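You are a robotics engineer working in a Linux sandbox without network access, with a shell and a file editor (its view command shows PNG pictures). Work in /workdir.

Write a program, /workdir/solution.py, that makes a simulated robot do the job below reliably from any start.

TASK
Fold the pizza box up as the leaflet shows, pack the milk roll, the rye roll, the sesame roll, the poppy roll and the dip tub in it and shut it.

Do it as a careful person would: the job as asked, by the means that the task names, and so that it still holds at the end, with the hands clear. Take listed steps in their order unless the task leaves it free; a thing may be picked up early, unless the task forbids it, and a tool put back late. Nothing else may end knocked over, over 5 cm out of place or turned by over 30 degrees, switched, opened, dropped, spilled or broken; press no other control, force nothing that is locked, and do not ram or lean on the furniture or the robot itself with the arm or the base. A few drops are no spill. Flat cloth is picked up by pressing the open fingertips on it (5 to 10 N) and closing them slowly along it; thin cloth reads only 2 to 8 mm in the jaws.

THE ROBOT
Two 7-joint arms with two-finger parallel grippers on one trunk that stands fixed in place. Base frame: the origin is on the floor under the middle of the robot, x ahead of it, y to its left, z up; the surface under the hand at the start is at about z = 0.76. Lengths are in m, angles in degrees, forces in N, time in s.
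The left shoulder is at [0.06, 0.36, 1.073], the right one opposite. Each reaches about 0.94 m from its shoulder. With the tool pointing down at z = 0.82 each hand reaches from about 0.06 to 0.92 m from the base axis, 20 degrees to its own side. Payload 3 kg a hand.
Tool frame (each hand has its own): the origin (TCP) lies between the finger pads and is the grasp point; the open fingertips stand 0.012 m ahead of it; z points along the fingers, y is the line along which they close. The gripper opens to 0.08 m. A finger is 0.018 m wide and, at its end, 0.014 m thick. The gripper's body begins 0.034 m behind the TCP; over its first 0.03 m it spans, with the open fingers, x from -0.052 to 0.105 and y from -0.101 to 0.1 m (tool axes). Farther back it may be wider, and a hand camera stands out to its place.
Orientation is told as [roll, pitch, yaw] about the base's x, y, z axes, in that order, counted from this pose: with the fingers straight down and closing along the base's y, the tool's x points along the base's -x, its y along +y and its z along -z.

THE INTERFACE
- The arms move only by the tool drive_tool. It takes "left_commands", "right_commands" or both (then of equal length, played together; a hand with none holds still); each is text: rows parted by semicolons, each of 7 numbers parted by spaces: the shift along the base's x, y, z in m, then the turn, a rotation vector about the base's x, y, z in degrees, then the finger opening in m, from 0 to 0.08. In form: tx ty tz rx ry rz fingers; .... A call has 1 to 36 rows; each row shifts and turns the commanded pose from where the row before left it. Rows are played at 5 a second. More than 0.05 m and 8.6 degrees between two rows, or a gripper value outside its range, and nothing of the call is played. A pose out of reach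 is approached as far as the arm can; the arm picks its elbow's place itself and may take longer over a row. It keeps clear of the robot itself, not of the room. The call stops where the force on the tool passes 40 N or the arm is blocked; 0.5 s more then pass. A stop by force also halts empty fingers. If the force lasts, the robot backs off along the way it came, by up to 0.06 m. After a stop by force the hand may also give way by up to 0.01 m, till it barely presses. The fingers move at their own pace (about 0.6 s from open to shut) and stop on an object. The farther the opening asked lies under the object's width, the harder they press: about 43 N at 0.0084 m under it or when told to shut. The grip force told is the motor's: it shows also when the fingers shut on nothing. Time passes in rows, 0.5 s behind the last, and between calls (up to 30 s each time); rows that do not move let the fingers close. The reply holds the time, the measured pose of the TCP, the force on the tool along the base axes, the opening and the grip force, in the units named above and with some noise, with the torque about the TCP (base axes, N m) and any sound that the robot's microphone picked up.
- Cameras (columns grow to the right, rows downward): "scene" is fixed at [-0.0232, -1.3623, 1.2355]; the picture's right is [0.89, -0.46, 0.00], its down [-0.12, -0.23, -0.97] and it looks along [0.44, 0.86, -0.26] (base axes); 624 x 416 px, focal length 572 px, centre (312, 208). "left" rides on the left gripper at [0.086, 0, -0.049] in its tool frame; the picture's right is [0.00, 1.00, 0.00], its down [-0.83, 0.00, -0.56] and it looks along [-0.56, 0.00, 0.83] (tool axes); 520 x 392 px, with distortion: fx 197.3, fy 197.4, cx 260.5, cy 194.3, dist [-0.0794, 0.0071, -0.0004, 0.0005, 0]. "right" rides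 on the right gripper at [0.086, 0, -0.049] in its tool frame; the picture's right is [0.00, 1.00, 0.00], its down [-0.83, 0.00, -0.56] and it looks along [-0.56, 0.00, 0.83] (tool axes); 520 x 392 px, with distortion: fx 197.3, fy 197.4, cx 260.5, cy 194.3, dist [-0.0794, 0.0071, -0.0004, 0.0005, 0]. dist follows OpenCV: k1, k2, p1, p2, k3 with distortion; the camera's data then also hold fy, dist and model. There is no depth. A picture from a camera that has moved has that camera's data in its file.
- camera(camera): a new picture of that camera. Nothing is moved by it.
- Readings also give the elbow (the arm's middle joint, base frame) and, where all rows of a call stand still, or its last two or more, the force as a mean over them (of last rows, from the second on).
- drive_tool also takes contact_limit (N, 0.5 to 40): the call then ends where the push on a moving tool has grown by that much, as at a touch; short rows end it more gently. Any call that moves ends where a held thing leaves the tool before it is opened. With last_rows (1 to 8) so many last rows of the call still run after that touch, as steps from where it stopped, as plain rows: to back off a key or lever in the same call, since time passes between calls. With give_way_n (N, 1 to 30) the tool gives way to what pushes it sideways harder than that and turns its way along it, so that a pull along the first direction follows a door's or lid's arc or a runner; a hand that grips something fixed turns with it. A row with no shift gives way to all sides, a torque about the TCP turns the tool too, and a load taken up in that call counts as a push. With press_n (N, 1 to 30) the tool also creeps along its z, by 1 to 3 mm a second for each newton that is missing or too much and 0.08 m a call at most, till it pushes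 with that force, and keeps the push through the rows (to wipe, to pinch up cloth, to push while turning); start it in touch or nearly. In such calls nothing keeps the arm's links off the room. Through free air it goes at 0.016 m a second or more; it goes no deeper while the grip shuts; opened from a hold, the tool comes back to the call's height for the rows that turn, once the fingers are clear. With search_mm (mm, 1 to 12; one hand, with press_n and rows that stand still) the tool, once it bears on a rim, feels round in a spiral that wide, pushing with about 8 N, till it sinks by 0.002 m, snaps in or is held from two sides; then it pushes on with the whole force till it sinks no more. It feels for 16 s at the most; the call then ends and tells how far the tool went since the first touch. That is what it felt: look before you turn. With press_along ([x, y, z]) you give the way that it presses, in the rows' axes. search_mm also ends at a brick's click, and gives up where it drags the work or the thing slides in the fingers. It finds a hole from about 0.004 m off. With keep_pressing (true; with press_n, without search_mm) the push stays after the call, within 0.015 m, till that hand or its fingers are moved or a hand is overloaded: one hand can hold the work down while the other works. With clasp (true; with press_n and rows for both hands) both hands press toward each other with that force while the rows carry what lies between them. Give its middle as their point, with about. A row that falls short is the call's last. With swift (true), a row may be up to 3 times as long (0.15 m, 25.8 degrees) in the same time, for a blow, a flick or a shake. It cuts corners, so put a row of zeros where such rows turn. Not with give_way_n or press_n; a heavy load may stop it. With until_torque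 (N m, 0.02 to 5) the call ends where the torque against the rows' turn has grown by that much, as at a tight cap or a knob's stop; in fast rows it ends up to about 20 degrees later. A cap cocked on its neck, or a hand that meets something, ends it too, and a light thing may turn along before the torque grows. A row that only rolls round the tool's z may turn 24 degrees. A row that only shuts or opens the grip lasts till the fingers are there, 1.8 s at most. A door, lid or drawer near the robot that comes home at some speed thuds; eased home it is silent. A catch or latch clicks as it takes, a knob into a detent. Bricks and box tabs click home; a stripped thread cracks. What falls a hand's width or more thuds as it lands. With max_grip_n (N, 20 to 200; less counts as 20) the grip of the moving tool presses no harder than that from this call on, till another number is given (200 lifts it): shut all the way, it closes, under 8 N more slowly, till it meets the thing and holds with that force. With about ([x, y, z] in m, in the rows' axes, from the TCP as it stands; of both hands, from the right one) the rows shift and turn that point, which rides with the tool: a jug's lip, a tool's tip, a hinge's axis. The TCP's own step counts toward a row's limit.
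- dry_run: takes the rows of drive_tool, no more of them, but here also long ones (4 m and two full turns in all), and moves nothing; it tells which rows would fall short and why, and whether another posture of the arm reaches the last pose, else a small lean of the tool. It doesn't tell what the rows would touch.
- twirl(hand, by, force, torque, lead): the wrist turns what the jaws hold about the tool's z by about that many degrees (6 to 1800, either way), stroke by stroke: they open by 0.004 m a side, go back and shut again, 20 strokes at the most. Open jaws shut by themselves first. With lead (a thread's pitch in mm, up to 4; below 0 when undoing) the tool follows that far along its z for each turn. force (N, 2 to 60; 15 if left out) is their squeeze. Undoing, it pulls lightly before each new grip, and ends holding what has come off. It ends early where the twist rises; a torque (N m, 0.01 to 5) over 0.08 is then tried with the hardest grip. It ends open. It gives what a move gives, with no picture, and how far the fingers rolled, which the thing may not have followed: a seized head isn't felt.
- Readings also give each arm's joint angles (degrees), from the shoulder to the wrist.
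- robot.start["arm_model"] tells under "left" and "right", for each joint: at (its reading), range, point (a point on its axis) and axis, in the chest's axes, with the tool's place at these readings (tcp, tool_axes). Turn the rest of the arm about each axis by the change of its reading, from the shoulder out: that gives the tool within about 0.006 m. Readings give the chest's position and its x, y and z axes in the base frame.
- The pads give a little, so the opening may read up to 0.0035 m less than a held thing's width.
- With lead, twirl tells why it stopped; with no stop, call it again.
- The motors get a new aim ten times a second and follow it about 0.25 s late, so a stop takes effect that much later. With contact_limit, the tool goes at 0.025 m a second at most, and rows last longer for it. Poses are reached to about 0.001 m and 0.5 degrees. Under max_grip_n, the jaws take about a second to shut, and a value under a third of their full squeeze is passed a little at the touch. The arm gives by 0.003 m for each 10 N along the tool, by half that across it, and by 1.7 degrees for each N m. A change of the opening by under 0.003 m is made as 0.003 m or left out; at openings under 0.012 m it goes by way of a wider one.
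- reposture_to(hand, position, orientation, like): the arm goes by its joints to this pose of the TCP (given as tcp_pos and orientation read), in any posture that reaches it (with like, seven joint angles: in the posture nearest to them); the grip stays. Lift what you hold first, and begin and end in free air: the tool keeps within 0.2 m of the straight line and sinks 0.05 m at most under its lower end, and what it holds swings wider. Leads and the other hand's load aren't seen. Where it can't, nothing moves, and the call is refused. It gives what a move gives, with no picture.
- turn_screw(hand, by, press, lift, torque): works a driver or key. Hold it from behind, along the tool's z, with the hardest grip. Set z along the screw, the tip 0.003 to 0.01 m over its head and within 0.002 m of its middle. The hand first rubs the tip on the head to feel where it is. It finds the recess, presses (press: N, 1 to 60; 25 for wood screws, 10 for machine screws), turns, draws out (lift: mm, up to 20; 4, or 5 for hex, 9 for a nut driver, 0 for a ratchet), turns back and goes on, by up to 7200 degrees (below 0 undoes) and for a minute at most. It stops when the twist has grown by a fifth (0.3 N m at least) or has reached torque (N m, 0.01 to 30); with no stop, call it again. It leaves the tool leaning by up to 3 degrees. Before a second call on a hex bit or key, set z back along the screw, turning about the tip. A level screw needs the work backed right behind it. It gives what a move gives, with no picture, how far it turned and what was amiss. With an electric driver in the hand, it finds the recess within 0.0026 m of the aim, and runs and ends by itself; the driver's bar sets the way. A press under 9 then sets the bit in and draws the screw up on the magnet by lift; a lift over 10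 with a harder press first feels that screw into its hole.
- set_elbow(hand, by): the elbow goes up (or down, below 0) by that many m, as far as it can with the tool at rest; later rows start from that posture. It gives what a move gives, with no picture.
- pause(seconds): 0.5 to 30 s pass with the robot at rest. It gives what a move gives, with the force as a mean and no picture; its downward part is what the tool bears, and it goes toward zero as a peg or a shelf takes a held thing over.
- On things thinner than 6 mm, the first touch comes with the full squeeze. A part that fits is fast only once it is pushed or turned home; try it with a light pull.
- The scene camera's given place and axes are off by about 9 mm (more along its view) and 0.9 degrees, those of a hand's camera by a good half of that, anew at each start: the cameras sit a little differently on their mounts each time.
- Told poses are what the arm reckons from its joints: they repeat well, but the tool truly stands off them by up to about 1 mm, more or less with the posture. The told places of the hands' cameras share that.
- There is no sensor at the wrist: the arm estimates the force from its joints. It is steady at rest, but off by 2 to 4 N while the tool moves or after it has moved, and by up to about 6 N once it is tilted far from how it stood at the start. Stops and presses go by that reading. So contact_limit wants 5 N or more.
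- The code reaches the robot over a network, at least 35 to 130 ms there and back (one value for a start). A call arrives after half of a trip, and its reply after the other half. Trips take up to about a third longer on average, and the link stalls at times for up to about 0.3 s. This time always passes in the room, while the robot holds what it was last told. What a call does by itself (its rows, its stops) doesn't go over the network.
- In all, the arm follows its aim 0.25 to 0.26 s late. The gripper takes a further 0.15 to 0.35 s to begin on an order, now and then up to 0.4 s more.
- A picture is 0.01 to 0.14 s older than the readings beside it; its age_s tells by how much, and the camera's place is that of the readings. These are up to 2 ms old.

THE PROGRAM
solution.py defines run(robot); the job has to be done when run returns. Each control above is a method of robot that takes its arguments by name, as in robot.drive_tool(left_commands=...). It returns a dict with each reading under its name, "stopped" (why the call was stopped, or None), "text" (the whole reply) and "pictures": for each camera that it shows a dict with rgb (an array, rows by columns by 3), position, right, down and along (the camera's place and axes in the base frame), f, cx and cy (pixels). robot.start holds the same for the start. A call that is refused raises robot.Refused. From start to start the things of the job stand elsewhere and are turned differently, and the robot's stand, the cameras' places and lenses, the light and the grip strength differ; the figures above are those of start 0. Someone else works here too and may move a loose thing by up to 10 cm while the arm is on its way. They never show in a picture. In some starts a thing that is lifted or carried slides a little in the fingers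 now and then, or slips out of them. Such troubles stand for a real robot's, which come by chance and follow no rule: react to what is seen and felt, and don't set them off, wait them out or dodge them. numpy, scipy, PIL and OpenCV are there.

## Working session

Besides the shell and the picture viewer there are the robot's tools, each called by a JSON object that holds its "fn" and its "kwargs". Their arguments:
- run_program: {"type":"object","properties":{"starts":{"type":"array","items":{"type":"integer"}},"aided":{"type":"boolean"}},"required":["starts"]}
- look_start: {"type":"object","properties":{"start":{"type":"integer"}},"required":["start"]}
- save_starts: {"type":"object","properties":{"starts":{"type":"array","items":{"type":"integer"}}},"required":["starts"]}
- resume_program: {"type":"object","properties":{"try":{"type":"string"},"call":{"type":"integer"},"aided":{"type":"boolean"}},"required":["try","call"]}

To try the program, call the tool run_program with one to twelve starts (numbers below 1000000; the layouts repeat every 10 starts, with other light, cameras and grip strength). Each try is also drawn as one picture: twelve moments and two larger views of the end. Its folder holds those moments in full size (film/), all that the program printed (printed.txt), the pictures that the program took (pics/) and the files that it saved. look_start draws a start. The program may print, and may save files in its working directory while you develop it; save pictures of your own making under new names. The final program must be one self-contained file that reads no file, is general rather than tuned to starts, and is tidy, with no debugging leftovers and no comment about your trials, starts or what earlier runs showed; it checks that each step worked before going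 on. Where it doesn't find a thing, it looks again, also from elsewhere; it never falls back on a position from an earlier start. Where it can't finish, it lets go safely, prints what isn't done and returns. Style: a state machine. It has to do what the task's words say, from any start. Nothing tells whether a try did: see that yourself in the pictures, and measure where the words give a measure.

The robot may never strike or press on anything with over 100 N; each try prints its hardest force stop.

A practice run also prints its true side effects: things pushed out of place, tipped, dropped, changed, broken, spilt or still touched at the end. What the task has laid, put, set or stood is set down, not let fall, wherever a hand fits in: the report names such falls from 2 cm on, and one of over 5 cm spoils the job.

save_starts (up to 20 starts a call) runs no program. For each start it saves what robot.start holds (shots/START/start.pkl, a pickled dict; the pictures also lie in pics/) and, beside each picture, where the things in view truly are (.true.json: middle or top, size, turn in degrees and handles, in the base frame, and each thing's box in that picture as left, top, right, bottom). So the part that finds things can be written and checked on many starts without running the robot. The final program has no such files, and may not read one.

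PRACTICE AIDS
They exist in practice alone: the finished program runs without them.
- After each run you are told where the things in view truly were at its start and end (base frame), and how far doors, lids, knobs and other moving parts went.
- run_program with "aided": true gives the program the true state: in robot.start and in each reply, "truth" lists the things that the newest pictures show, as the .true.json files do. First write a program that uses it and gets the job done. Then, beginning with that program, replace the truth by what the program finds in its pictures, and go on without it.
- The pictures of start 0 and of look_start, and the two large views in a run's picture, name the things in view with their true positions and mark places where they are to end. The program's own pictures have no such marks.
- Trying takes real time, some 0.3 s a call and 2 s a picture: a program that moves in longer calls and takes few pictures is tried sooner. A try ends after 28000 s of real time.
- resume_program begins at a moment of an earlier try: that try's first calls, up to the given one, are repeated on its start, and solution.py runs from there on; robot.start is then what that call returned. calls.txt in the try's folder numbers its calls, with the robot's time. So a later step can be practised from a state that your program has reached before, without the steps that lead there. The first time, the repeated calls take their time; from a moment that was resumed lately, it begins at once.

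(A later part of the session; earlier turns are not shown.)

```bash
cd /workdir; cat fin/d_arms.py fin/e_job.py
```

```text
# ---------------------------------------------------------------- moving

class Stopped(Failed):
    """A move was cut short."""


class OutOfReach(Stopped):
    """A hand came as near to its aim as the arm allows."""


class Arms:
    """Both arms, driven through absolute poses. `aim` follows the robot's commanded poses."""

    def __init__(self, robot):
        self.robot, self.reply, self.clicks = robot, robot.start, 0
        self.aim = {hand: BASE.pose((0, 0, 0), 0, width=0.08) for hand in HANDS}
        self.holds, self.grips = set(), set()
        self.sync(*HANDS)

    def read(self, hand, name):
        return np.array(self.reply[f'{hand}_{name}'])

    def measured(self, hand):
        axes = Rotation.from_euler('xyz', self.read(hand, 'orientation'), degrees=True).as_matrix() @ TOOL_DOWN
        return Pose.from_axes(self.read(hand, 'tcp_pos'), axes, self.aim[hand].yaw, self.aim[hand].width)

    def sync(self, *hands):
        self.aim.update({hand: self.measured(hand) for hand in hands})

    def move(self, waypoints, step=0.04, swing=8.0):
        """Plays straight legs through the waypoints, each a dict of poses by hand."""
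        hands = [hand for hand in HANDS if any(hand in waypoint for waypoint in waypoints)]
        path, here = [], self.aim
        for waypoint in waypoints:
            there = {**here, **waypoint}
            rows = max(here[hand].rows_to(there[hand], step, swing) for hand in hands)
            path += [{hand: here[hand].toward(there[hand], (i + 1) / rows) for hand in hands} for i in range(rows)]
            here = there
        for first in range(0, len(path), 36):
            played = self.play(hands, path[first:first + 36])
            if self.reply['stopped']:
                return self.move(path[min(first + played, len(path) - 1):], step, swing)

    def play(self, hands, path):
        """One call. It may end early where a pinched thing leaves the fingers; any other stop raises."""
        commands = {}
        for hand in hands:
            poses = [self.aim[hand]] + [row[hand] for row in path]
            rows = [(*(b.p - a.p), *Rotation.from_matrix(b.axes @ a.axes.T).as_rotvec(degrees=True), b.width)
                    for a, b in zip(poses, poses[1:])]
            commands[hand + '_commands'] = '; '.join(' '.join(f'{value:.5f}' for value in row) for row in rows)
        self.reply = self.robot.drive_tool(**commands)
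        self.clicks += 'click' in self.reply['text']
        stop = self.reply['stopped'] or ('out of reach' if 'out of reach' in self.reply['text'] else '')
        row = re.search(r'row (\d+)', stop)
        played = min(int(row[1]), len(path)) if row else len(path)
        self.aim.update(path[played - 1])
        if 'left the tool' in stop:
            self.sync(*hands)
        elif stop:
            self.sync(*(HANDS if 'passed its limit' in stop else hands))
            raise Stopped(stop.split(';')[0]) if self.reply['stopped'] else OutOfReach(stop)
        return played

    def go(self, hand, *poses, **pace):
        self.move([{hand: pose} for pose in poses], **pace)

    def wait(self, hand, width):
        """Stands still while the fingers go to this opening."""
        self.go(hand, *[self.aim[hand].opened(width)] * 4)

    def squeeze(self, hand):
        """The force between the fingers at rest, as a mean: single readings are noisy."""
        self.robot.pause(seconds=0.5)
        return np.mean([self.robot.pause(seconds=0.5)[hand + '_finger_force'] for _ in range(4)])

    def above(self, hand, height):
        return self.aim[hand].raised(max(0.0, TABLE_Z + height - self.aim[hand].p[2]))

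    def over(self, hand, pose, height=0.12):
        """Rises to a height, crosses over, lets the lagging arm catch up and comes straight down to the pose."""
        self.release(hand)
        top = pose.raised(max(0.0, TABLE_Z + height - pose.p[2]))
        self.go(hand, self.above(hand, height), top, top, top, pose)

    def repose(self, hand, pose, like=None):
        """Goes by the joints, to the posture nearest to `like` or else to the plain one with the elbow up."""
        if like is None:
            side, (x, y) = 1 if hand == LEFT else -1, pose.p[:2] - SHOULDERS[hand]
            bearing = -side * np.degrees(np.arctan2(y, x))
            like = (bearing - 15, 20, 15, 130, 0, 40, bearing + side * pose.yaw)
        orientation = Rotation.from_matrix(pose.axes @ TOOL_DOWN).as_euler('xyz', degrees=True)
        self.reply = self.robot.reposture_to(hand=hand, position=pose.p.tolist(), orientation=orientation.tolist(),
                                             like=[float(angle) for angle in like])
        self.aim[hand] = pose.opened(self.aim[hand].width)
        self.sync(hand)
        if self.reply['stopped']:
            raise Stopped(self.reply['stopped'].split(';')[0])

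    def press(self, hand, force, way=(0, 0, -1), limit=0.012):
        """Creeps on till the hand pushes with about this force; the push stays."""
        for _ in range(8):
            missing = force + self.read(hand, 'contact_force') @ way
            if missing < 2 or limit <= 0:
                break
            depth = min(missing / 3500, 0.005)
            self.go(hand, self.aim[hand].moved(depth * np.asarray(way)), step=0.003)
            limit -= depth

    def hold(self, hand, pose):
        """Pins the card to the table with the open fingertips."""
        self.over(hand, pose.opened(0.08).raised(0.012))
        self.holds.add(hand)
        self.go(hand, pose.opened(0.08).raised(-0.003), step=0.002)
        self.press(hand, 24)

    def release(self, hand):
        if hand in self.holds:
            self.holds.remove(hand)
            self.go(hand, self.aim[hand].raised(0.028), step=0.01)

    def pinch(self, hand, pose=None):
        """Shuts the fingers on card, here or on the way to a pose."""
        self.go(hand, *[(pose or self.aim[hand]).opened(0.0)] * 4)
        self.grips.add(hand)
        self.check_grip(hand)

    def check_grip(self, hand):
        if not 0.0015 < self.read(hand, 'gripper_width') < 0.008:
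            raise Failed(f'the {hand} hand does not hold the card')

    def let_go(self, hand, width, back):
        """Opens the fingers and draws them back along themselves."""
        self.grips.discard(hand)
        pose = self.aim[hand].opened(width)
        self.go(hand, pose, pose, pose, pose.moved(-back * pose.axes[:, 2]))

    def withdraw(self, keep=()):
        """Frees the hands from whatever they were at, a pinning hand last. The hands in `keep` do not open."""
        for hand in sorted(HANDS, key=self.holds.__contains__):
            self.holds.discard(hand)
            if self.aim[hand].p[2] < TABLE_Z + 0.19:
                width = self.aim[hand].width
                with suppress(OutOfReach):
                    self.let_go(hand, width if hand in keep else max(width, 0.03), 0.07)
                with suppress(OutOfReach):
                    self.go(hand, self.above(hand, 0.13))


# ---------------------------------------------------------------- the job

SIDE_OF = {LEFT: NEAR, RIGHT: FAR}

# The flat blank: its centre of gravity and radius of gyration, and how far its middle stays from the table's edge.
GRAVITY_Y, GYRATION, ON_TABLE = -0.075, 0.17, 0.047
# How far from its shoulder the right hand can push the blank.
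PUSH_REACH = 0.82
# Where along a wing it is worked on, and two finger openings.
WING_AT, ASTRIDE, JAWS = 0.14, 0.05, 0.068
# The openings tried on a good: the steps are fine, for the jaws may overshoot and dent a roll that is already squeezed.
GRIPS = np.arange(0.0505, 0.042, -0.0016)
# How high the fingertips stand over what a good lies on: below a roll's widest part.
GRIP_HEIGHT = 0.0075
# The squeeze (N) from which the fingers count as holding a good.
FELT = 0.65
# The angle at which the creased back wall rests, and that of the lid while its flap is pushed in.
LID_REST, AJAR = 23.5, 68
# The goods' places in the box (x, y, the hand's yaw): a pinwheel that leaves room for the fingers, the wings and the flap.
SPOTS = dict(zip(GOODS, ((-0.054, -0.031, 0), (0.028, -0.057, 90), (0.054, 0.027, 0), (-0.029, 0.052, 90), (0, -0.002, -20))))

# Arm postures (joint angles).
ELBOWS_OUT = {LEFT: (-19, 33, 66, 121, -40, 51, -20), RIGHT: (-107, 45, 98, 149, -57, 56, -55)}
UNDER_RIM = (50, 10, -10, 145, -85, 35, -90)
LEANING_OUT = (-35, 55, 45, 95, -45, 85, 35)
AT_FLAT_WING = (22, 5, 20, 145, 120, 47, -65)
AT_WING = {LEFT: (20, -10, 20, 145, 60, 47, -40), RIGHT: (-20, 15, -20, 148, 60, 98, -32)}

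# After trouble a state is tried again, or else the state named here; each at most so often.
AFTER_TROUBLE = {'start_far_side': 'place_blank', 'lock_tabs': 'inner_wall', 'flap': 'turn_back', 'wings': 'turn_back',
                 'square_wings': 'turn_back', 'grasp': 'find_good', 'tuck_flap': 'raise_lid', 'press_lid': 'raise_lid'}
MOST_TRIES = {'place_blank': 12, 'lock_tabs': 6, 'turn_back': 8, 'find_good': 8, 'grasp': 12, 'stow': 6, 'tuck_flap': 6}


class Job:
    """The state machine: each state does one step, checks it and returns the next state."""

    def __init__(self, robot):
        self.robot, self.arms = robot, Arms(robot)
        self.mounts = {hand: np.zeros(6) for hand in HANDS}
        self.box, self.bends, self.creases = None, {}, []
        self.edge, self.goods_y = 0.0, None
        self.goods, self.good, self.in_hand, self.packed = {}, None, False, []
        self.locked = self.folded = False

    def work(self, state):
        tries, troubled = Counter(), False
        while state:
            name = state.__name__
            tries[name, self.good] += 1
            if tries[name, self.good] > MOST_TRIES.get(name, 4):
                return self.give_up()
            try:
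                if troubled:
                    self.recover()
                state, troubled = state(), False
            except (Failed, self.robot.Refused) as trouble:
                print(f'{name}: {trouble}')
                state, troubled = getattr(self, AFTER_TROUBLE.get(name, name)), True

    def recover(self):
        """Frees both hands and looks how things stand."""
        self.arms.withdraw(keep=[LEFT] if self.in_hand else [])
        if self.edge:
            self.look(*([RIGHT] if self.in_hand or not self.mounts[LEFT].any() else HANDS))

    def give_up(self):
        try:
            if self.in_hand:
                self.set_down(self.goods[self.good])
            self.arms.withdraw()
        except (Failed, self.robot.Refused) as trouble:
            print(f'letting go: {trouble}')
        undone = [] if self.folded else ['folding the box']
        undone += [f'packing the {name}' for name in GOODS if name not in self.packed]
        print('Not done:', ', '.join(undone + ['shutting the box']))

    # ------------------------------------------------------------ looking

    def view(self, hand):
        picture = self.robot.camera(camera=hand)['pictures'][hand]
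        return View(hand, picture, robot_spheres(self.arms.reply), self.mounts[hand], self.edge)

    def view_from(self, hand, pose):
        self.arms.go(hand, pose, pose)
        return self.view(hand)

    def calibrate(self, hand, views):
        """Fits a camera's mount to the flat blank."""
        self.box = fit_box(views, self.box, self.bends, calibrate=[hand])[0]
        if not agrees(views, self.box, self.bends, 0.65):
            self.mounts[hand][:] = 0
            raise Failed('the views of the blank do not agree')

    def locate(self, views):
        """Measures the box's place and the creases in work; searches farther if it is not where it was left."""
        box, bends = measure_box(views, self.box, self.bends, self.creases)
        if not agrees(views, box, bends, 0.7):
            found = fit_box(views, search_box(views, self.box, self.bends, 0.12, 24), self.bends)[0]
            box, bends = measure_box(views, found, self.bends, self.creases)
            if not agrees(views, box, bends, 0.6):
                raise Failed('the box does not look as it should')
        self.box, self.bends = box, bends

    def look(self, *hands):
        """These hands rise on both sides of the box and look at it."""
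        focus, height = (-0.1, 0.2) if self.locked else (-0.01, 0.15)
        arms, (x, y, _) = self.arms, self.box.world((0, focus, 0))
        posts = {hand: BASE.pose((x, y - 0.15 * side, height), 90 * side, width=0.08) for hand, side in SIDE_OF.items()}
        for hand in hands:
            arms.release(hand)
        with suppress(OutOfReach):
            arms.move([{hand: arms.above(hand, height - 0.02) for hand in hands}, {hand: posts[hand] for hand in hands}])
        for hand in hands:
            with suppress(self.robot.Refused):
                arms.repose(hand, posts[hand], ELBOWS_OUT[hand])
        views = [self.view(hand) for hand in hands]
        self.locate(views)
        return views

    def bend(self, name):
        return self.bends.get(name, 0.0)

    def expect(self, name, least, most=180):
        if not least <= self.bend(name) <= most:
            raise Failed(f'{name} stands at {self.bend(name):.0f} degrees')

    # ------------------------------------------------------------ the flat blank

    def survey(self):
        """Finds the blank and the table's edge, and calibrates the right camera on the blank."""
        arms = self.arms
        arms.go(LEFT, BASE.pose((0.46, 0.2, 0.34), 0, width=0.08))
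        for y in (-0.22, -0.42, 0.0):
            views = [self.view_from(RIGHT, BASE.pose((0.5, y, 0.3), 0, width=0.08))]
            self.mounts[RIGHT][:] = 0
            self.box = fit_box(views, search_box(views, Frame(0.6, y, 0), {}, 0.3, 90), {}, calibrate=[RIGHT])[0]
            if agreement(views, self.box, {})[0] > 130:
                break
        else:
            raise Failed('the blank is not seen')
        for yaw, x, y in ((0, 0, -0.22), (0, 0, 0.04), (90, -0.03, -0.15), (180, -0.03, -0.22), (180, -0.03, 0.04)):
            views.append(self.view_from(RIGHT, self.box.pose((x, y, 0.18), yaw - self.box.angle, width=0.08)))
            if yaw == 90:
                arms.repose(RIGHT, arms.aim[RIGHT], ELBOWS_OUT[RIGHT])
        self.calibrate(RIGHT, views)
        self.edge = find_table_edge(views, self.box)
        return self.survey_goods

    def survey_goods(self):
        """Finds out how near the goods lie, for the box has to stay clear of them."""
        for y, height in ((0.33, 0.25), (0.25, 0.2), (0.42, 0.2)):
            self.sight(BASE.pose((self.edge + 0.16, self.box.y + y, height), 0, width=0.08), 0.3)
            if len(self.goods) == len(GOODS):
                break
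        if len(self.goods) < len(GOODS) - 1:
            raise Failed('the rolls and the tub are not seen')
        self.goods_y = min(good.y for good in self.goods.values())
        self.arms.go(LEFT, BASE.pose((0.46, 0.2, 0.34), 0, width=0.08))
        return self.place_blank

    def place_blank(self):
        """Pushes the blank by its edges: till a corner is in reach, then square, then part way over the table's edge."""
        arms, box = self.arms, self.box
        way = box.x - self.edge - ON_TABLE
        if self.bend(('side', FAR)) >= 15:
            return self.near_side
        if way < 0.004 and abs(box.angle) < 2.5:
            return self.start_far_side

        def squaring(side):
            """The corner on this side whose push squares the blank, and the places that it goes through."""
            x, y = (0.143, 0.115) if side * box.angle < 0 else (0.133, -0.265)
            pivot = (0, GRAVITY_Y - GYRATION ** 2 / (y - GRAVITY_Y), 0)
            return side, (x, y), 0.0, [box.turned(angle, pivot) for angle in np.linspace(0, -box.angle, 8)]

        def sliding(goal):
            return FAR, (HALF_X + WALL, GRAVITY_Y), 0.08, [box, goal]

        side, (x, y), width, places = squaring(FAR)
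        too_far = np.linalg.norm(box.world((x, y, 0))[:2] - SHOULDERS[RIGHT]) - PUSH_REACH
        if abs(box.angle) < 2 + 30 * way:
            side, (x, y), width, places = sliding(Frame(box.x - way, box.y - way * sin(box.angle / 2), 0))
        elif places[-1].x < self.edge + 0.6 * ON_TABLE:
            side, (x, y), width, places = squaring(NEAR)
        elif too_far > 0:
            side, (x, y), width, places = sliding(Frame(*box.world((-1.2 * too_far - 0.01, 0, 0))[:2], box.angle))

        def at(place, gap=0.0, height=0.001):
            return place.pose((side * (x + gap), y, height), 180 if width else 160, lean_x=-22 if side == FAR else 4,
                              width=width, on=side * vec(-0.009, 0.0 if width else 0.014, 0))

        arms.over(RIGHT, at(box, 0.012, 0.012))
        arms.go(RIGHT, at(box, 0.012), step=0.003)
        arms.go(RIGHT, *[at(place) for place in places], at(places[-1], 0.008, 0.005), step=0.006)
        self.box = places[-1]
        arms.go(RIGHT, at(self.box, 0.008, 0.05))
        self.locate([self.view_from(RIGHT, self.box.pose((0.05, GRAVITY_Y, 0.18), 180, width=0.08))])
        return self.place_blank

    def start_far_side(self):
        """Pins the far side and tilts the rest of the blank up, so that the far side stands off the table."""
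        arms, name = self.arms, ('side', FAR)
        if not self.mounts[LEFT].any():
            views = self.look(RIGHT)
            views += [self.view_from(LEFT, self.box.pose((x, y, 0.18), yaw, width=0.08))
                      for yaw, x, y in ((0, 0.02, 0.1), (-90, 0, 0.1), (-180, 0.03, 0.1))]
            self.calibrate(LEFT, views)
        box, self.creases = self.box, [name, 'back wall']

        def under(angle, gap=0.0):
            along, down = vec(-cos(angle), 0, sin(angle)), vec(-sin(angle), 0, -cos(angle))
            rim = vec(HALF_X - gap, 0.075, CARD / 2) + (2 * HALF_X + WALL) * along + CARD / 2 * down
            lean = np.interp(angle, (0, 30), (35, 25))
            return box.pose(rim, -180 - lean / 4, lean_x=-lean, lean_y=15, on=(0.009, 0, -0.017))

        arms.over(LEFT, box.pose((-0.18, 0.08, 0.04), -180))
        arms.go(LEFT, under(0, 0.025))
        arms.hold(RIGHT, box.pose((HALF_X + 0.028, -0.035, CARD), 180, lean_x=8))
        arms.go(LEFT, under(0, 0.004), step=0.01)
        arms.go(LEFT, *[under(angle) for angle in (*np.linspace(0, 62, 16), *np.linspace(62, 30, 6))])
        arms.release(RIGHT)
        arms.go(RIGHT, arms.aim[RIGHT].moved(box.way(0.02, 0, 0.05)))
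        arms.go(LEFT, *[under(angle) for angle in np.linspace(30, 0, 12)], under(0, 0.025),
                box.pose((-0.18, 0.08, 0.04), -180))
        self.box, self.bends[name] = Frame(*box.world((0.024, 0, 0))[:2], box.angle - 2.5), 24
        self.look(*HANDS)
        self.expect(name, 15)
        return self.near_side

    # ------------------------------------------------------------ sides and ears

    def fold_side(self, side):
        """Pushes a side far over, so that it springs back to upright."""
        arms, box, name = self.arms, self.box, ('side', side)
        hand, start = LEFT if side == NEAR else RIGHT, min(self.bend(name), 80)

        def at(angle):
            panel = fold({name: angle})[name]
            lean = np.interp(angle, (90, 140), (-35, -25)) if side == NEAR else 20
            if side == FAR and angle < 90:
                tips = np.maximum(panel.at(WALL, 0.06) - vec(0, 0, 0.013), (-1, -1, 0.005))
                return against(box, panel, tips, 180, lean, way=(1, 0, 0))
            return against(box, panel, panel.at(np.interp(angle, (90, 140), (0.04, 0.047)), 0.06), side * 180, lean)

        arms.over(hand, box.pose((side * 0.18, -side * 0.07, 0.06), side * 180))
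        arms.go(hand, at(start).moved(box.way(side * 0.02, 0, 0.005)))
        arms.go(hand, at(start).moved(box.way(side * 0.01, 0, 0)), step=0.01)
        arms.go(hand, *[at(angle) for angle in np.linspace(start, 146, 26)])
        arms.press(hand, 29, box.way(-side * sin(20), 0, -cos(20)), limit=0.03)
        arms.go(hand, *[at(angle) for angle in np.linspace(146, 68, 10)])
        self.bends.update({name: 88, ('ear', side, FRONT): -28, ('ear', side, BACK): -28})

    def near_side(self):
        self.creases = SIDES + ['back wall']
        self.arms.hold(RIGHT, self.box.pose((0.005, -0.1, CARD), 180))
        self.fold_side(NEAR)
        self.arms.over(LEFT, self.box.pose((-0.1, 0.17, 0.13), -180))
        self.look(*HANDS)
        self.expect(('side', NEAR), 80)
        return self.far_side

    def far_side(self):
        self.arms.hold(LEFT, self.box.pose((-0.005, 0.1, CARD), 0))
        self.fold_side(FAR)
        self.creases, self.bends['back wall'] = SIDES, 0.0
        self.look(RIGHT)
        self.expect(('side', FAR), 80)
        return self.back_ears

    def shift_blank(self, x):
        """Slides the blank by its far side to this x, and as near to the left arm as the goods allow."""
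        arms, goal = self.arms, Frame(x, min(-0.15, self.goods_y - 0.27), 0)
        if np.linalg.norm(goal.origin - self.box.origin) < 0.005 and abs(self.box.angle) < 1.5:
            return
        self.stand_aside(LEFT)
        grips = [place.pose((HALF_X, -0.03, 0.022), 90) for place in (self.box, goal)]
        arms.over(RIGHT, grips[0].opened(0.03))
        arms.wait(RIGHT, 0.0)
        arms.go(RIGHT, grips[0].raised(0.0005), grips[1].raised(0.0005), grips[1], step=0.015, swing=2)
        arms.wait(RIGHT, 0.03)
        self.box = goal
        self.look(*HANDS)

    def fold_ear(self, side, end):
        """Squeezes an ear onto its side like pliers, so that it springs back to square.

        The fingers begin low and rise, which lifts the ear over the edge of the flat panel beside it."""
        arms, box, hand = self.arms, self.box, LEFT if end == FRONT else RIGHT
        corner = vec(side * (HALF_X + 0.035 * cos(self.bends['side', side])), end * 0.093, 0)

        def at(angle, gap=0.0):
            reach, half = np.interp(angle, (0, 120), (0.038, 0.045)), angle / 2
            depth, height = reach * sin(half) - CARD / 2 * cos(half) - 0.009 - gap, np.interp(angle, (-8, 24), (0.013, 0.023))
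            return box.pose(corner - vec(side * depth * cos(half), end * depth * sin(half), -height),
                            -end * (90 + side * (90 - half)), width=min(0.08, 2 * reach * cos(half) + CARD * sin(half)))

        start = np.clip(self.bends['ear', side, end] - 4, -30, 70)
        arms.over(hand, at(start, 0.016).opened(0.08))
        arms.go(hand, at(start, 0.008), *[at(angle) for angle in np.linspace(start, 160, 26)], *[at(160)] * 3)
        arms.wait(hand, 0.08)
        arms.go(hand, *[at(angle, 0.004).opened(0.08) for angle in np.linspace(160, 75, 8)])
        self.bends['ear', side, end] = 87

    def fold_ears(self, end):
        names = [name for name in EARS if name[2] == end]
        self.creases = SIDES + names
        for name in names:
            if self.bends[name] < 73:
                self.fold_ear(*name[1:])
        self.look(LEFT if end == FRONT else RIGHT)
        for name in names:
            self.expect(name, 73)
        self.creases = SIDES

    def back_ears(self):
        """The lid is pressed flat first, or an ear would catch on its edge."""
        self.shift_blank(max(self.box.x, 0.53))
        if self.bend(('side', NEAR)) < 78:
            return self.near_side
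        self.arms.hold(LEFT, self.box.pose((-0.005, 0.1, CARD), 0))
        self.arms.hold(RIGHT, self.box.pose((0, -0.18, CARD), 90))
        self.fold_ears(BACK)
        return self.front_ears

    def front_ears(self):
        self.shift_blank(self.edge + ON_TABLE)
        self.arms.hold(RIGHT, self.box.pose((0, -0.16, CARD), 90))
        self.fold_ears(FRONT)
        return self.square_sides

    def square_sides(self):
        """Nudges both sides upright, so that the ears lie where the inner wall will close over them."""
        arms, box = self.arms, self.box
        if RIGHT not in arms.holds:
            arms.hold(RIGHT, box.pose((0, -0.16, CARD), 90))
        for side in (NEAR, FAR):
            outside, inside, clear = (box.pose((side * (HALF_X + CARD / 2 + 0.009 + gap), 0.06, 0.04), -180)
                                      for gap in (0.016, -0.003, 0.006))
            arms.over(LEFT, outside)
            arms.go(LEFT, inside, clear, step=0.004)
            self.bends['side', side] = 90
        self.look(*HANDS)
        for name in SIDES:
            self.expect(name, 84, 96)
        return self.front_wall

    # ------------------------------------------------------------ the front wall

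    def front_wall(self):
        """Lifts the front wall by the overhanging edge of the inner wall."""
        self.creases = ['front wall']
        if self.bend('front wall') >= 20:
            return self.inner_wall
        self.shift_blank(self.edge + ON_TABLE)
        arms, box = self.arms, self.box

        def at(angle, gap=0.0):
            panel = fold({'front wall': angle, 'wall top': 0.06 * angle, 'inner wall': 0.05 * angle})['inner wall']
            return against(box, panel, panel.at(0.02, -0.075), -180, lean_x=-38, gap=gap)

        outside = at(0, 0.005).moved(box.way(-0.025, 0, 0))
        arms.repose(LEFT, outside.raised(0.16), UNDER_RIM)
        arms.go(LEFT, outside)
        arms.hold(RIGHT, box.pose((0, -0.122, CARD), 180))
        arms.go(LEFT, at(0, 0.003), step=0.01)
        arms.go(LEFT, *[at(angle) for angle in (*np.linspace(0, 90, 20), *np.linspace(90, 28, 10))])
        arms.go(LEFT, at(28).moved(box.way(-0.04, 0, 0)))
        arms.go(LEFT, arms.above(LEFT, 0.19))
        self.bends['front wall'] = 36
        arms.repose(LEFT, box.pose((0, 0.2, 0.18), -90), ELBOWS_OUT[LEFT])
        arms.wait(LEFT, 0.08)
        self.locate([self.view(LEFT)])
        self.expect('front wall', 20)
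        return self.inner_wall

    def inner_wall(self):
        """Raises the front wall, rolls its top over the ears and pinches the inner wall down."""
        arms, box, width, start = self.arms, self.box, 0.04, self.bends['front wall']
        self.creases = ['front wall', 'wall top', 'inner wall']
        if RIGHT not in arms.holds:
            arms.hold(RIGHT, box.pose((0, -0.122, CARD), 180))

        def inner(wall, curl):
            return fold({'front wall': wall, 'wall top': 0.52 * curl, 'inner wall': 0.48 * curl})['inner wall']

        def behind(wall, curl, gap=0.0):
            panel, lean = inner(wall, curl), np.interp(wall + curl, (60, 120), (22, 0))
            corner = panel.at(0.0525) - vec(0, 0, np.interp(wall, (30, 90), (0.02, 0.009)))
            tips = corner - BASE.pose(corner, -180, lean_y=lean).axes[:, 1] * (width / 2 + 0.014)
            return against(box, panel, tips, -180, lean_y=lean, gap=gap, width=width, fingers=(1,), way=(0, 1, 0))

        def upon(wall, curl, u, back):
            return box.pose(inner(wall, curl).at(u, 0, -CARD / 2), -180, width=width, on=(0, width / 2 + back, 0))

        def jaws(opening, height, y=None):
            return box.pose((0, y or 0.099 - opening / 2, height), -180, width=opening)

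        arms.over(LEFT, behind(start, 0, 0.015), 0.16)
        arms.go(LEFT, *[behind(wall, 0.12 * (wall - start)) for wall in np.linspace(start, 90, 14)])
        arms.go(LEFT, behind(90, 14), behind(90, 22), *[upon(90, curl, 0.044, 0.014) for curl in np.linspace(30, 60, 6)],
                *[upon(wall, curl, 0.044, 0.014) for wall, curl in np.linspace((90, 60), (88, 90), 6)],
                *[upon(88, curl, 0.03, 0) for curl in np.linspace(90, 112, 5)])
        arms.go(LEFT, arms.aim[LEFT].raised(-0.022), *[jaws(0.033, 0.0285)] * 2, jaws(0.033, 0.016), step=0.003)
        arms.go(LEFT, *[jaws(0.026, 0.016)] * 2, *[jaws(0.02, 0.016)] * 2,
                *[jaws(0, 0.016, y) for y in (0.09, 0.092, 0.093, 0.093)])
        return self.lock_tabs

    def lock_tabs(self):
        """Rocks the pinched wall and presses its top with the palm, till the tabs click into their slots."""
        arms, box = self.arms, self.box

        def rocked(lean, width=0.0):
            return box.pose((0, 0.093, 0.036), -180, lean_y=lean, width=width, on=(0, 0, -0.02))

        arms.clicks = 0
        arms.wait(LEFT, 0.0)
        arms.go(LEFT, rocked(10), rocked(10), swing=3)
        for lean in (5, 2, 0, -3, -6):
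            if not arms.clicks:
                arms.go(LEFT, rocked(lean), swing=0.7)
        arms.go(LEFT, *[rocked(0, 0.016)] * 3)
        arms.go(LEFT, rocked(0, 0.016).raised(-0.005), step=0.003)
        arms.press(LEFT, 20, limit=0.01)
        arms.go(LEFT, rocked(0, 0.016))
        if not arms.clicks:
            return self.lock_tabs
        self.bends.update({'front wall': 90, 'wall top': 88, 'inner wall': 92})
        self.creases = []
        if not agrees(self.look(*HANDS), self.box, self.bends, 0.3, ['front wall', 'wall top']):
            self.creases = ['front wall', 'wall top', 'inner wall']
            raise Failed('the front wall has sprung open')
        self.locked = True
        return self.back_wall
```

```bash
cd /workdir; cat fin/f_lid.py fin/g_pack.py fin/h_shut.py
```

```text
    # ------------------------------------------------------------ the lid's creases

    def stand_aside(self, hand):
        side = SIDE_OF[hand]
        self.arms.over(hand, BASE.pose((0.5, self.box.y - 0.38 * side, 0.26), 90 * side, width=0.08), 0.2)

    def grip_side(self, hand):
        """Pinches a side: the left hand the near one, the right hand the far one, leaning clear of the lid."""
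        arms = self.arms
        if hand in arms.grips:
            return
        if hand == RIGHT:
            grip = self.box.pose((HALF_X, 0.045, 0.031), 90, lean_y=25, width=0.03)
        else:
            grip = self.box.pose((-HALF_X, 0.045, 0.022), -90, width=0.03)
        self.stand_aside(LEFT if hand == RIGHT else RIGHT)
        arms.repose(hand, grip.raised(0.13), LEANING_OUT if hand == RIGHT else None)
        arms.go(hand, grip)
        arms.pinch(hand)

    def carry(self, hand, goal):
        """Slides the box by the pinched side. It turns while it is farthest from the robot."""
        arms, box, grip = self.arms, self.box, self.arms.aim[hand]

        def at(share):
            way = box.toward(goal, min(1, 1.5 * share) if goal.x > box.x else max(0, 1.5 * share - 0.5))
            return grip.carried(box, Frame(way.x, way.y, box.toward(goal, share).angle))

        rows = 3 + int(max(abs(goal.angle - box.angle) / 4, np.linalg.norm(goal.origin - box.origin) / 0.012))
        arms.go(hand, *[at(share).raised(0.0005) for share in np.linspace(0, 1, rows)], at(1))
        self.box = goal

    def lid_place(self, x, angle=-90):
        return Frame(x, min(-0.15, self.goods_y - 0.19), angle)

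    def wing_grip(self, side, back, angle, width=0.0, out=0.0):
        panels = fold({'back wall': back, ('wing', side): angle})
        wing = panels['wing', side]
        return pinch(self.box, wing.at(0.033, side * WING_AT), wing.u, panels['lid'].u, width, out)

    def back_wall(self):
        """Turns the lid toward the robot, out over the table's edge, and lifts it by a wing till the back wall stands."""
        arms = self.arms
        self.grip_side(RIGHT)
        self.carry(RIGHT, self.lid_place(min(self.edge + 0.24, 0.65)))
        self.look(LEFT)
        self.creases, start = ['back wall'], self.bend('back wall')

        def at(back, *grip):
            return self.wing_grip(NEAR, back, *grip)

        arms.repose(LEFT, at(start, 25, 0.045, 0.04).raised(0.17), AT_FLAT_WING)
        arms.go(LEFT, at(start, 25, 0.045, 0.04).raised(-0.008))
        arms.go(LEFT, at(start, 25, 0.045).raised(-0.008), step=0.01)
        arms.pinch(LEFT, at(start, 25))
        arms.go(LEFT, *[at(back, 18) for back in np.linspace(start, 92, 20)])
        arms.check_grip(LEFT)
        arms.go(LEFT, *[at(back, 8) for back in np.linspace(92, LID_REST, 10)])
        arms.let_go(LEFT, 0.04, 0.07)
        self.bends['back wall'] = LID_REST
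        return self.flap

    def flap(self):
        """Creases the lid's flap, but only so far that its spring will hold the lid shut."""
        arms, back, start = self.arms, self.bend('back wall'), self.bend('flap')
        box = self.lid_place(0.67, -105)

        def at(angle, width=0.0, out=0.0):
            flap = fold({'back wall': back, 'flap': angle})['flap']
            return pinch(box, flap.at(0.036, 0.064), cos(65) * flap.u + sin(65) * flap.v,
                         sin(65) * flap.u - cos(65) * flap.v, width, out)

        if RIGHT not in arms.grips:
            self.grip_side(RIGHT)
            arms.repose(LEFT, at(start, 0.07, 0.11).raised(0.1), AT_FLAT_WING)
        arms.go(LEFT, at(start, 0.07, 0.11))
        self.carry(RIGHT, box)
        arms.go(LEFT, at(start, 0.07), step=0.02)
        arms.pinch(LEFT)
        arms.go(LEFT, *[at(angle) for angle in np.linspace(start, 100, 15)])
        arms.check_grip(LEFT)
        arms.go(LEFT, *[at(angle) for angle in np.linspace(100, 50, 8)])
        arms.let_go(LEFT, 0.03, 0.11)
        self.bends['flap'] = 50
        return self.wings

    def lid_between_hands(self):
        """Lays the box so that both hands can get at the wings."""
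        arms = self.arms
        self.grip_side(RIGHT)
        self.carry(RIGHT, self.lid_place(max(0.6, self.edge + 0.115)))
        arms.let_go(RIGHT, 0.03, 0.1)
        arms.go(RIGHT, arms.aim[RIGHT].moved(vec(0, -0.15, 0.08)))

    def wings(self):
        """Pinches both wings and turns them up, one after the other, so that the hands pass each other."""
        arms, back, low = self.arms, self.bend('back wall'), 44
        start = min(low, np.mean([self.bend(name) for name in WINGS]))
        far_off = [RIGHT] if RIGHT in arms.grips else HANDS
        self.lid_between_hands()

        def at(hand, angle, *grip):
            return self.wing_grip(SIDE_OF[hand], back, angle, *grip)

        def both(angle, *grip):
            return {hand: at(hand, angle, *grip) for hand in HANDS}

        for hand in far_off:
            arms.repose(hand, at(hand, start, 0.07, 0.07).raised(0.08), AT_WING[hand])
        arms.move([both(start, 0.07, 0.06)])
        arms.move([both(start, 0.07)], step=0.02)
        for hand in HANDS:
            arms.pinch(hand)
        for hand in HANDS:
            arms.go(hand, *[at(hand, angle) for angle in np.linspace(start, 102, 16)])
            arms.check_grip(hand)
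            arms.go(hand, *[at(hand, angle) for angle in np.linspace(102, low, 9)])
        arms.move([both(low, 0.03)] * 3 + [both(low, 0.03, 0.05)])
        arms.grips.clear()
        self.bends.update(dict.fromkeys(WINGS, low))
        return self.square_wings

    def square_wings(self):
        """Squeezes both wings flat onto the lid like pliers, so that they spring back to square."""
        arms, panels, wide = self.arms, fold({'back wall': self.bend('back wall')}), 0.036
        start = min(self.bend(name) for name in WINGS)
        if abs(self.box.angle + 90) > 8:
            self.lid_between_hands()

        def both(slope, out, up, width=wide, on=0.014):
            """The point `on` behind the upper fingertip lies `out` from and `up` over each wing's hinge."""
            poses = {}
            for hand, side in SIDE_OF.items():
                wing = panels['wing', side]
                back, across = cos(slope) * wing.u + sin(slope) * wing.n, cos(slope) * wing.n - sin(slope) * wing.u
                tips = wing.at(out, side * WING_AT, up) - across * (width / 2 + on)
                poses[hand] = pinch(self.box, tips, back, panels['lid'].u, width, TIP)
            return poses

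        def edge(angle, gap=0.0):
            return both(70, 0.045 * cos(angle) + CARD / 2 + gap, 0.045 * sin(angle) - np.interp(angle, (50, 90), (0.016, 0.012)))

        def face(angle, slope):
            return both(slope, 0.034 * cos(angle) + CARD / 2, 0.034 * sin(angle))

        def jaws(out, width, middle=0.01):
            return both(0, out, middle + width / 2, width, 0.0)

        clear = both(70, 0.08, 0.12, on=0.0)
        arms.move([clear])
        for hand in HANDS:
            arms.repose(hand, clear[hand], AT_WING[hand])
        arms.move([both(70, 0.06, 0.06), edge(start, 0.012)] + [edge(angle) for angle in np.linspace(start, 90, 7)]
                  + [face(96, 70)] + [face(102, slope) for slope in np.linspace(70, 0, 11)])
        arms.move([jaws(-0.011, wide, 0.006), jaws(-0.016, wide)] + [jaws(-0.016, 0.024)] * 3
                  + [jaws(out, 0.024) for out in (-0.022, -0.028, -0.034, -0.04)] + [jaws(-0.04, 0.0)] * 4)
        squeezed = [arms.read(hand, 'gripper_width') for hand in HANDS]
        arms.move([jaws(-0.04, 0.07)] * 3 + [jaws(-0.04, 0.07, 0.026)] * 2
                  + [jaws(0.025, 0.07, 0.026), both(30, 0.06, 0.06, on=0.0), clear], step=0.02)
        if not all(0.004 < width < 0.012 for width in squeezed):
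            raise Failed('a wing has slipped past the fingers')
        self.bends.update(dict.fromkeys(WINGS, 93))
        return self.turn_back

    def turn_back(self):
        """Turns the box's front to the goods, with the lid over the table again, and checks the lid's creases."""
        arms = self.arms
        if self.box.angle < -98:
            self.lid_between_hands()
        self.look(*HANDS)
        self.grip_side(LEFT)
        for room in (0.19, 0.172):
            self.carry(LEFT, Frame(max(self.edge + 0.11, 0.5), min(-0.105, self.goods_y - room), 0))
        arms.let_go(LEFT, 0.03, 0.08)
        self.creases = ['back wall', 'flap'] + WINGS
        self.look(*HANDS)
        wings = min(self.bend(name) for name in WINGS)
        for state, angle, least in ((self.back_wall, self.bend('back wall'), 12), (self.flap, self.bend('flap'), 25),
                                    (self.wings, wings, 35), (self.square_wings, wings, 84)):
            if angle < least:
                return state
        self.folded = True
        return self.find_good

    # ------------------------------------------------------------ packing

    def spot(self, name):
        x, y, yaw = SPOTS[name]
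        return Good(*self.box.world((x, y, 0))[:2], self.box.angle + yaw, CARD)

    def sight(self, pose, reach):
        """Looks from a pose, notes the goods within a reach of it, and tells whether the next good is among them."""
        view = self.view_from(LEFT, pose)
        low, high = (np.clip(pose.p[:2] + way * reach, (self.edge, -1), (self.edge + 0.36, 1)) for way in (-1, 1))
        found = Sorter(view).goods(low, high, self.box if self.folded else None, self.goods)
        self.goods.update({name: good for name, good in found.items() if name not in self.packed})
        return self.good in found

    def sight_box(self):
        return self.sight(self.box.pose((0, -0.025, 0.125), -90, width=0.08), 0.13)

    def lies_well(self):
        """Whether the good lies at its spot, clear of where the wings and the flap come down."""
        x, y, _ = self.box.local(self.goods[self.good].origin)
        return np.hypot(*(vec(x, y) - SPOTS[self.good][:2])) < 0.011 and abs(x) < 0.063 and y < 0.06

    def find_good(self):
        """Chooses the next good. If its place is not known, looks for it in the box and over the table."""
        self.good = next((name for name in GOODS if name not in self.packed), None)
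        if self.good is None:
            return self.raise_lid
        self.arms.go(LEFT, self.arms.above(LEFT, 0.12))
        posts = [BASE.pose((self.edge + x, self.goods_y + y, 0.2), 0, width=JAWS)
                 for x, y in ((0.14, 0.05), (0.25, 0.0), (0.2, 0.2), (0.1, -0.05), (0.27, -0.15))]
        if self.good in self.goods or self.sight_box() or any(self.sight(post, 0.22) for post in posts):
            return self.grasp
        raise Failed(f'the {self.good} is not seen')

    def grasp_yaw(self):
        """The yaw that meets two flat sides of the good and leaves the hand most room."""
        good = self.goods[self.good]
        others = [other.origin for name, other in self.goods.items() if name != self.good]
        yaws = np.arange(-180, 46, 15) if self.good == TUB else good.angle % 90 + np.arange(-270, 1, 90)

        def merit(yaw):
            hand = Frame(good.x, good.y, yaw)
            fingers = hand.world([(x, y, 0) for x in (-0.009, 0.009) for y in (-0.052, -0.034, 0.034, 0.052)])
            body = hand.world([(0.055, 0, 0), (-0.11, 0, 0)] + [(x, y, 0) for x in (-0.025, 0.025) for y in (-0.1, 0.1)])
            room = [0.012, self.edge + 0.335 - body[:, 0].max()]
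            room += [np.linalg.norm(fingers - other, axis=1).min() - 0.029 for other in others]
            walls = np.abs(np.abs(self.box.local(fingers)[:, :2] / (HALF_X, HALF_Y)).max(1) - 1) * HALF_X
            return min(*room, walls.min() - 0.008) - 2e-5 * abs(yaw + 45)

        return max((yaw for yaw in yaws if -200 < yaw < 70), key=merit)

    def grasp(self):
        """Comes down over the good in stages, looking again at each, and shuts the fingers till they feel it."""
        arms, yaw = self.arms, 0.0

        def over(height):
            return BASE.pose((*self.goods[self.good].origin[:2], height), yaw, width=JAWS)

        def lost():
            del self.goods[self.good]
            return self.find_good

        if not (self.sight_box() if self.goods[self.good].floor == CARD else self.sight(over(0.12), 0.13)):
            return lost()
        if self.lies_well():
            self.packed.append(self.good)
            return self.find_good
        before, yaw = self.goods[self.good], self.grasp_yaw()
        arms.go(LEFT, over(0.075))
        seen = any(self.sight(over(height), 0.13) for height in (0.075 if before.floor == CARD else 0.05, 0.09, 0.12))
        if not seen or np.linalg.norm(self.goods[self.good].origin - before.origin) > 0.006:
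            arms.go(LEFT, arms.above(LEFT, 0.075))
            return self.grasp
        arms.go(LEFT, over(arms.aim[LEFT].p[2] - TABLE_Z - TIP), over(self.goods[self.good].floor + GRIP_HEIGHT), step=0.012)
        for width in GRIPS:
            arms.wait(LEFT, width)
            if arms.squeeze(LEFT) > FELT:
                self.in_hand = True
                return self.stow
            arms.wait(LEFT, JAWS)
        raise Failed(f'the fingers do not feel the {self.good}')

    def set_down(self, place):
        """Carries the good just over the walls and sets it down."""
        arms, width = self.arms, self.arms.aim[LEFT].width
        yaw, low = wrap(2 * place.angle, -120) / 2, place.floor + GRIP_HEIGHT + 0.002

        def at(height, opening=width):
            return BASE.pose((place.x, place.y, height), yaw, width=opening)

        arms.go(LEFT, arms.above(LEFT, 0.08), at(0.08), step=0.025)
        arms.go(LEFT, at(low), step=0.012)
        self.in_hand = False
        arms.go(LEFT, *[at(low, 0.058)] * 3, at(0.075, 0.058), step=0.015)

    def stow(self):
        """Lifts the good and, unless it has stayed behind, sets it down at its spot. The next look tells whether it lies there."""
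        arms = self.arms
        arms.go(LEFT, arms.above(LEFT, 0.08), step=0.015)
        if self.sight(arms.aim[LEFT], 0.012) and arms.squeeze(LEFT) < FELT:
            self.in_hand = False
            return self.grasp
        self.set_down(self.spot(self.good))
        self.goods[self.good] = self.spot(self.good)
        return self.grasp

    # ------------------------------------------------------------ shutting

    def at_front(self, y, z, width=0.0, lean=35):
        """The left fingers, slanting down onto a point before the box."""
        return self.box.pose((0, y, z), -90, lean_y=lean, width=width, on=(-0.009, 0, 0))

    def astride(self, angle):
        """The right hand with one finger on the lid and the other behind the back wall."""
        y = -0.0985 + ASTRIDE * cos(40)
        z = WALL + 0.0006 + (CARD / 2 + (y + HALF_Y) * cos(angle)) / sin(angle)
        return self.box.pose((0, y, z), 0, lean_y=-40, width=ASTRIDE, on=(0, ASTRIDE / 2, 0))

    def raise_lid(self):
        """The right hand pushes the back wall upright and the lid over, while the left one keeps the box from sliding."""
        arms = self.arms
        self.creases = ['back wall', 'lid']
        self.look(*HANDS)
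        box, start, sprung = self.box, self.bend('back wall'), self.bend('lid')

        def push(back, angle, u, lean=45, yaw=90):
            lid = fold({'back wall': back, 'lid': angle})['lid']
            tips = lid.at(u) - BASE.pose(lid.origin, yaw, lean_y=-lean).axes[:, 1] * (ASTRIDE / 2 + 0.007)
            return against(box, lid, tips, yaw, lean_y=-lean, width=ASTRIDE)

        if sprung < 25:
            path = [push(back, 0, 0.172) for back in np.linspace(start, 88, 14)] + [push(88, 0, u) for u in np.linspace(0.16, 0.06, 8)]
            legs, end = np.linspace((0, 0.058, 45), (46, 0.058, 40), 12), 50
        else:
            path = [push(back, sprung, 0.012) for back in np.linspace(start, 90, 14)]
            legs, end = np.linspace((sprung, 0.012, 45), (54, 0.056, 30), 12), 63
        path += [push(90.5, *leg) for leg in legs] + [push(90.5, *legs[-1], yaw) for yaw in np.linspace(90, 0, 13)]
        behind = path[0].moved(box.way(0, -0.06, -0.01))
        arms.repose(RIGHT, box.pose((0, box.local(behind.p)[1], 0.22), 90))
        arms.move([{LEFT: self.at_front(0.13, 0.14, 0.07), RIGHT: behind.moved(box.way(0, -0.01, 0.06))},
                   {LEFT: self.at_front(0.11, 0.048, 0.07), RIGHT: behind}])
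        arms.move([{LEFT: self.at_front(0.098, 0.048, 0.07), RIGHT: behind.toward(path[0], 0.8)}], step=0.01)
        arms.go(RIGHT, *path, self.astride(end))
        arms.go(LEFT, self.at_front(0.15, 0.06, 0.07))
        self.bends.update({'back wall': 90, 'lid': end})
        return self.tuck_flap

    def tuck_flap(self):
        """The left fingers' side pushes the flap's edge in; the right hand lowers the lid till the edge slips behind the wall."""
        arms = self.arms
        _, y, z = fold({**self.bends, 'lid': AJAR})['flap'].at(0.0455)
        arms.go(LEFT, self.at_front(0.16, 0.14, lean=0))
        arms.go(RIGHT, self.astride(AJAR), step=0.002)
        arms.go(LEFT, self.at_front(y + 0.02, z - 0.01, lean=0))
        arms.go(LEFT, self.at_front(y + 0.0065, z - 0.014, lean=0), self.at_front(0.0835, 0.0595, lean=0), step=0.005)
        arms.go(RIGHT, self.astride(88), step=0.001)
        # A short slide along the edge frees it, should it stick to the fingers.
        arms.go(LEFT, arms.aim[LEFT].moved(self.box.way(0.008, 0, 0)), step=0.002)
        arms.go(LEFT, self.at_front(0.096, 0.062, lean=0), self.at_front(0.096, 0.1, lean=0), step=0.01)
        self.bends.update({'lid': 86, 'flap': 40})
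        view = self.view_from(LEFT, self.box.pose((0, 0.03, 0.14), -90))
        before_wall = self.box.world([(x, 0.116, 0.06) for x in np.linspace(-0.05, 0.05, 11)])
        flap_is_outside = np.median(tints(view.sample(view.rgb, view.project(before_wall)[None]))[..., 0]) > 0.3
        return self.tuck_flap if flap_is_outside else self.press_lid

    def press_lid(self):
        """Presses the lid down flush, takes both hands away and looks whether it stays shut."""
        arms = self.arms

        def on_top(height):
            return self.box.pose((0, 0.06, height), -90, lean_y=10)

        arms.go(LEFT, on_top(0.115))
        arms.go(LEFT, on_top(0.056), on_top(0.056), step=0.005)
        arms.go(LEFT, on_top(0.1), step=0.01)
        arms.go(RIGHT, arms.aim[RIGHT].moved(self.box.way(0, -0.03, 0.04)))
        self.bends.update({'back wall': 88, 'lid': 92, 'flap': 88})
        self.look(*HANDS)
        if self.bend('back wall') + self.bend('lid') < 174:
            self.bends['flap'] = 35
            raise Failed('the lid stands open')
        return None


def run(robot):
    job = Job(robot)
    job.work(job.survey)
```

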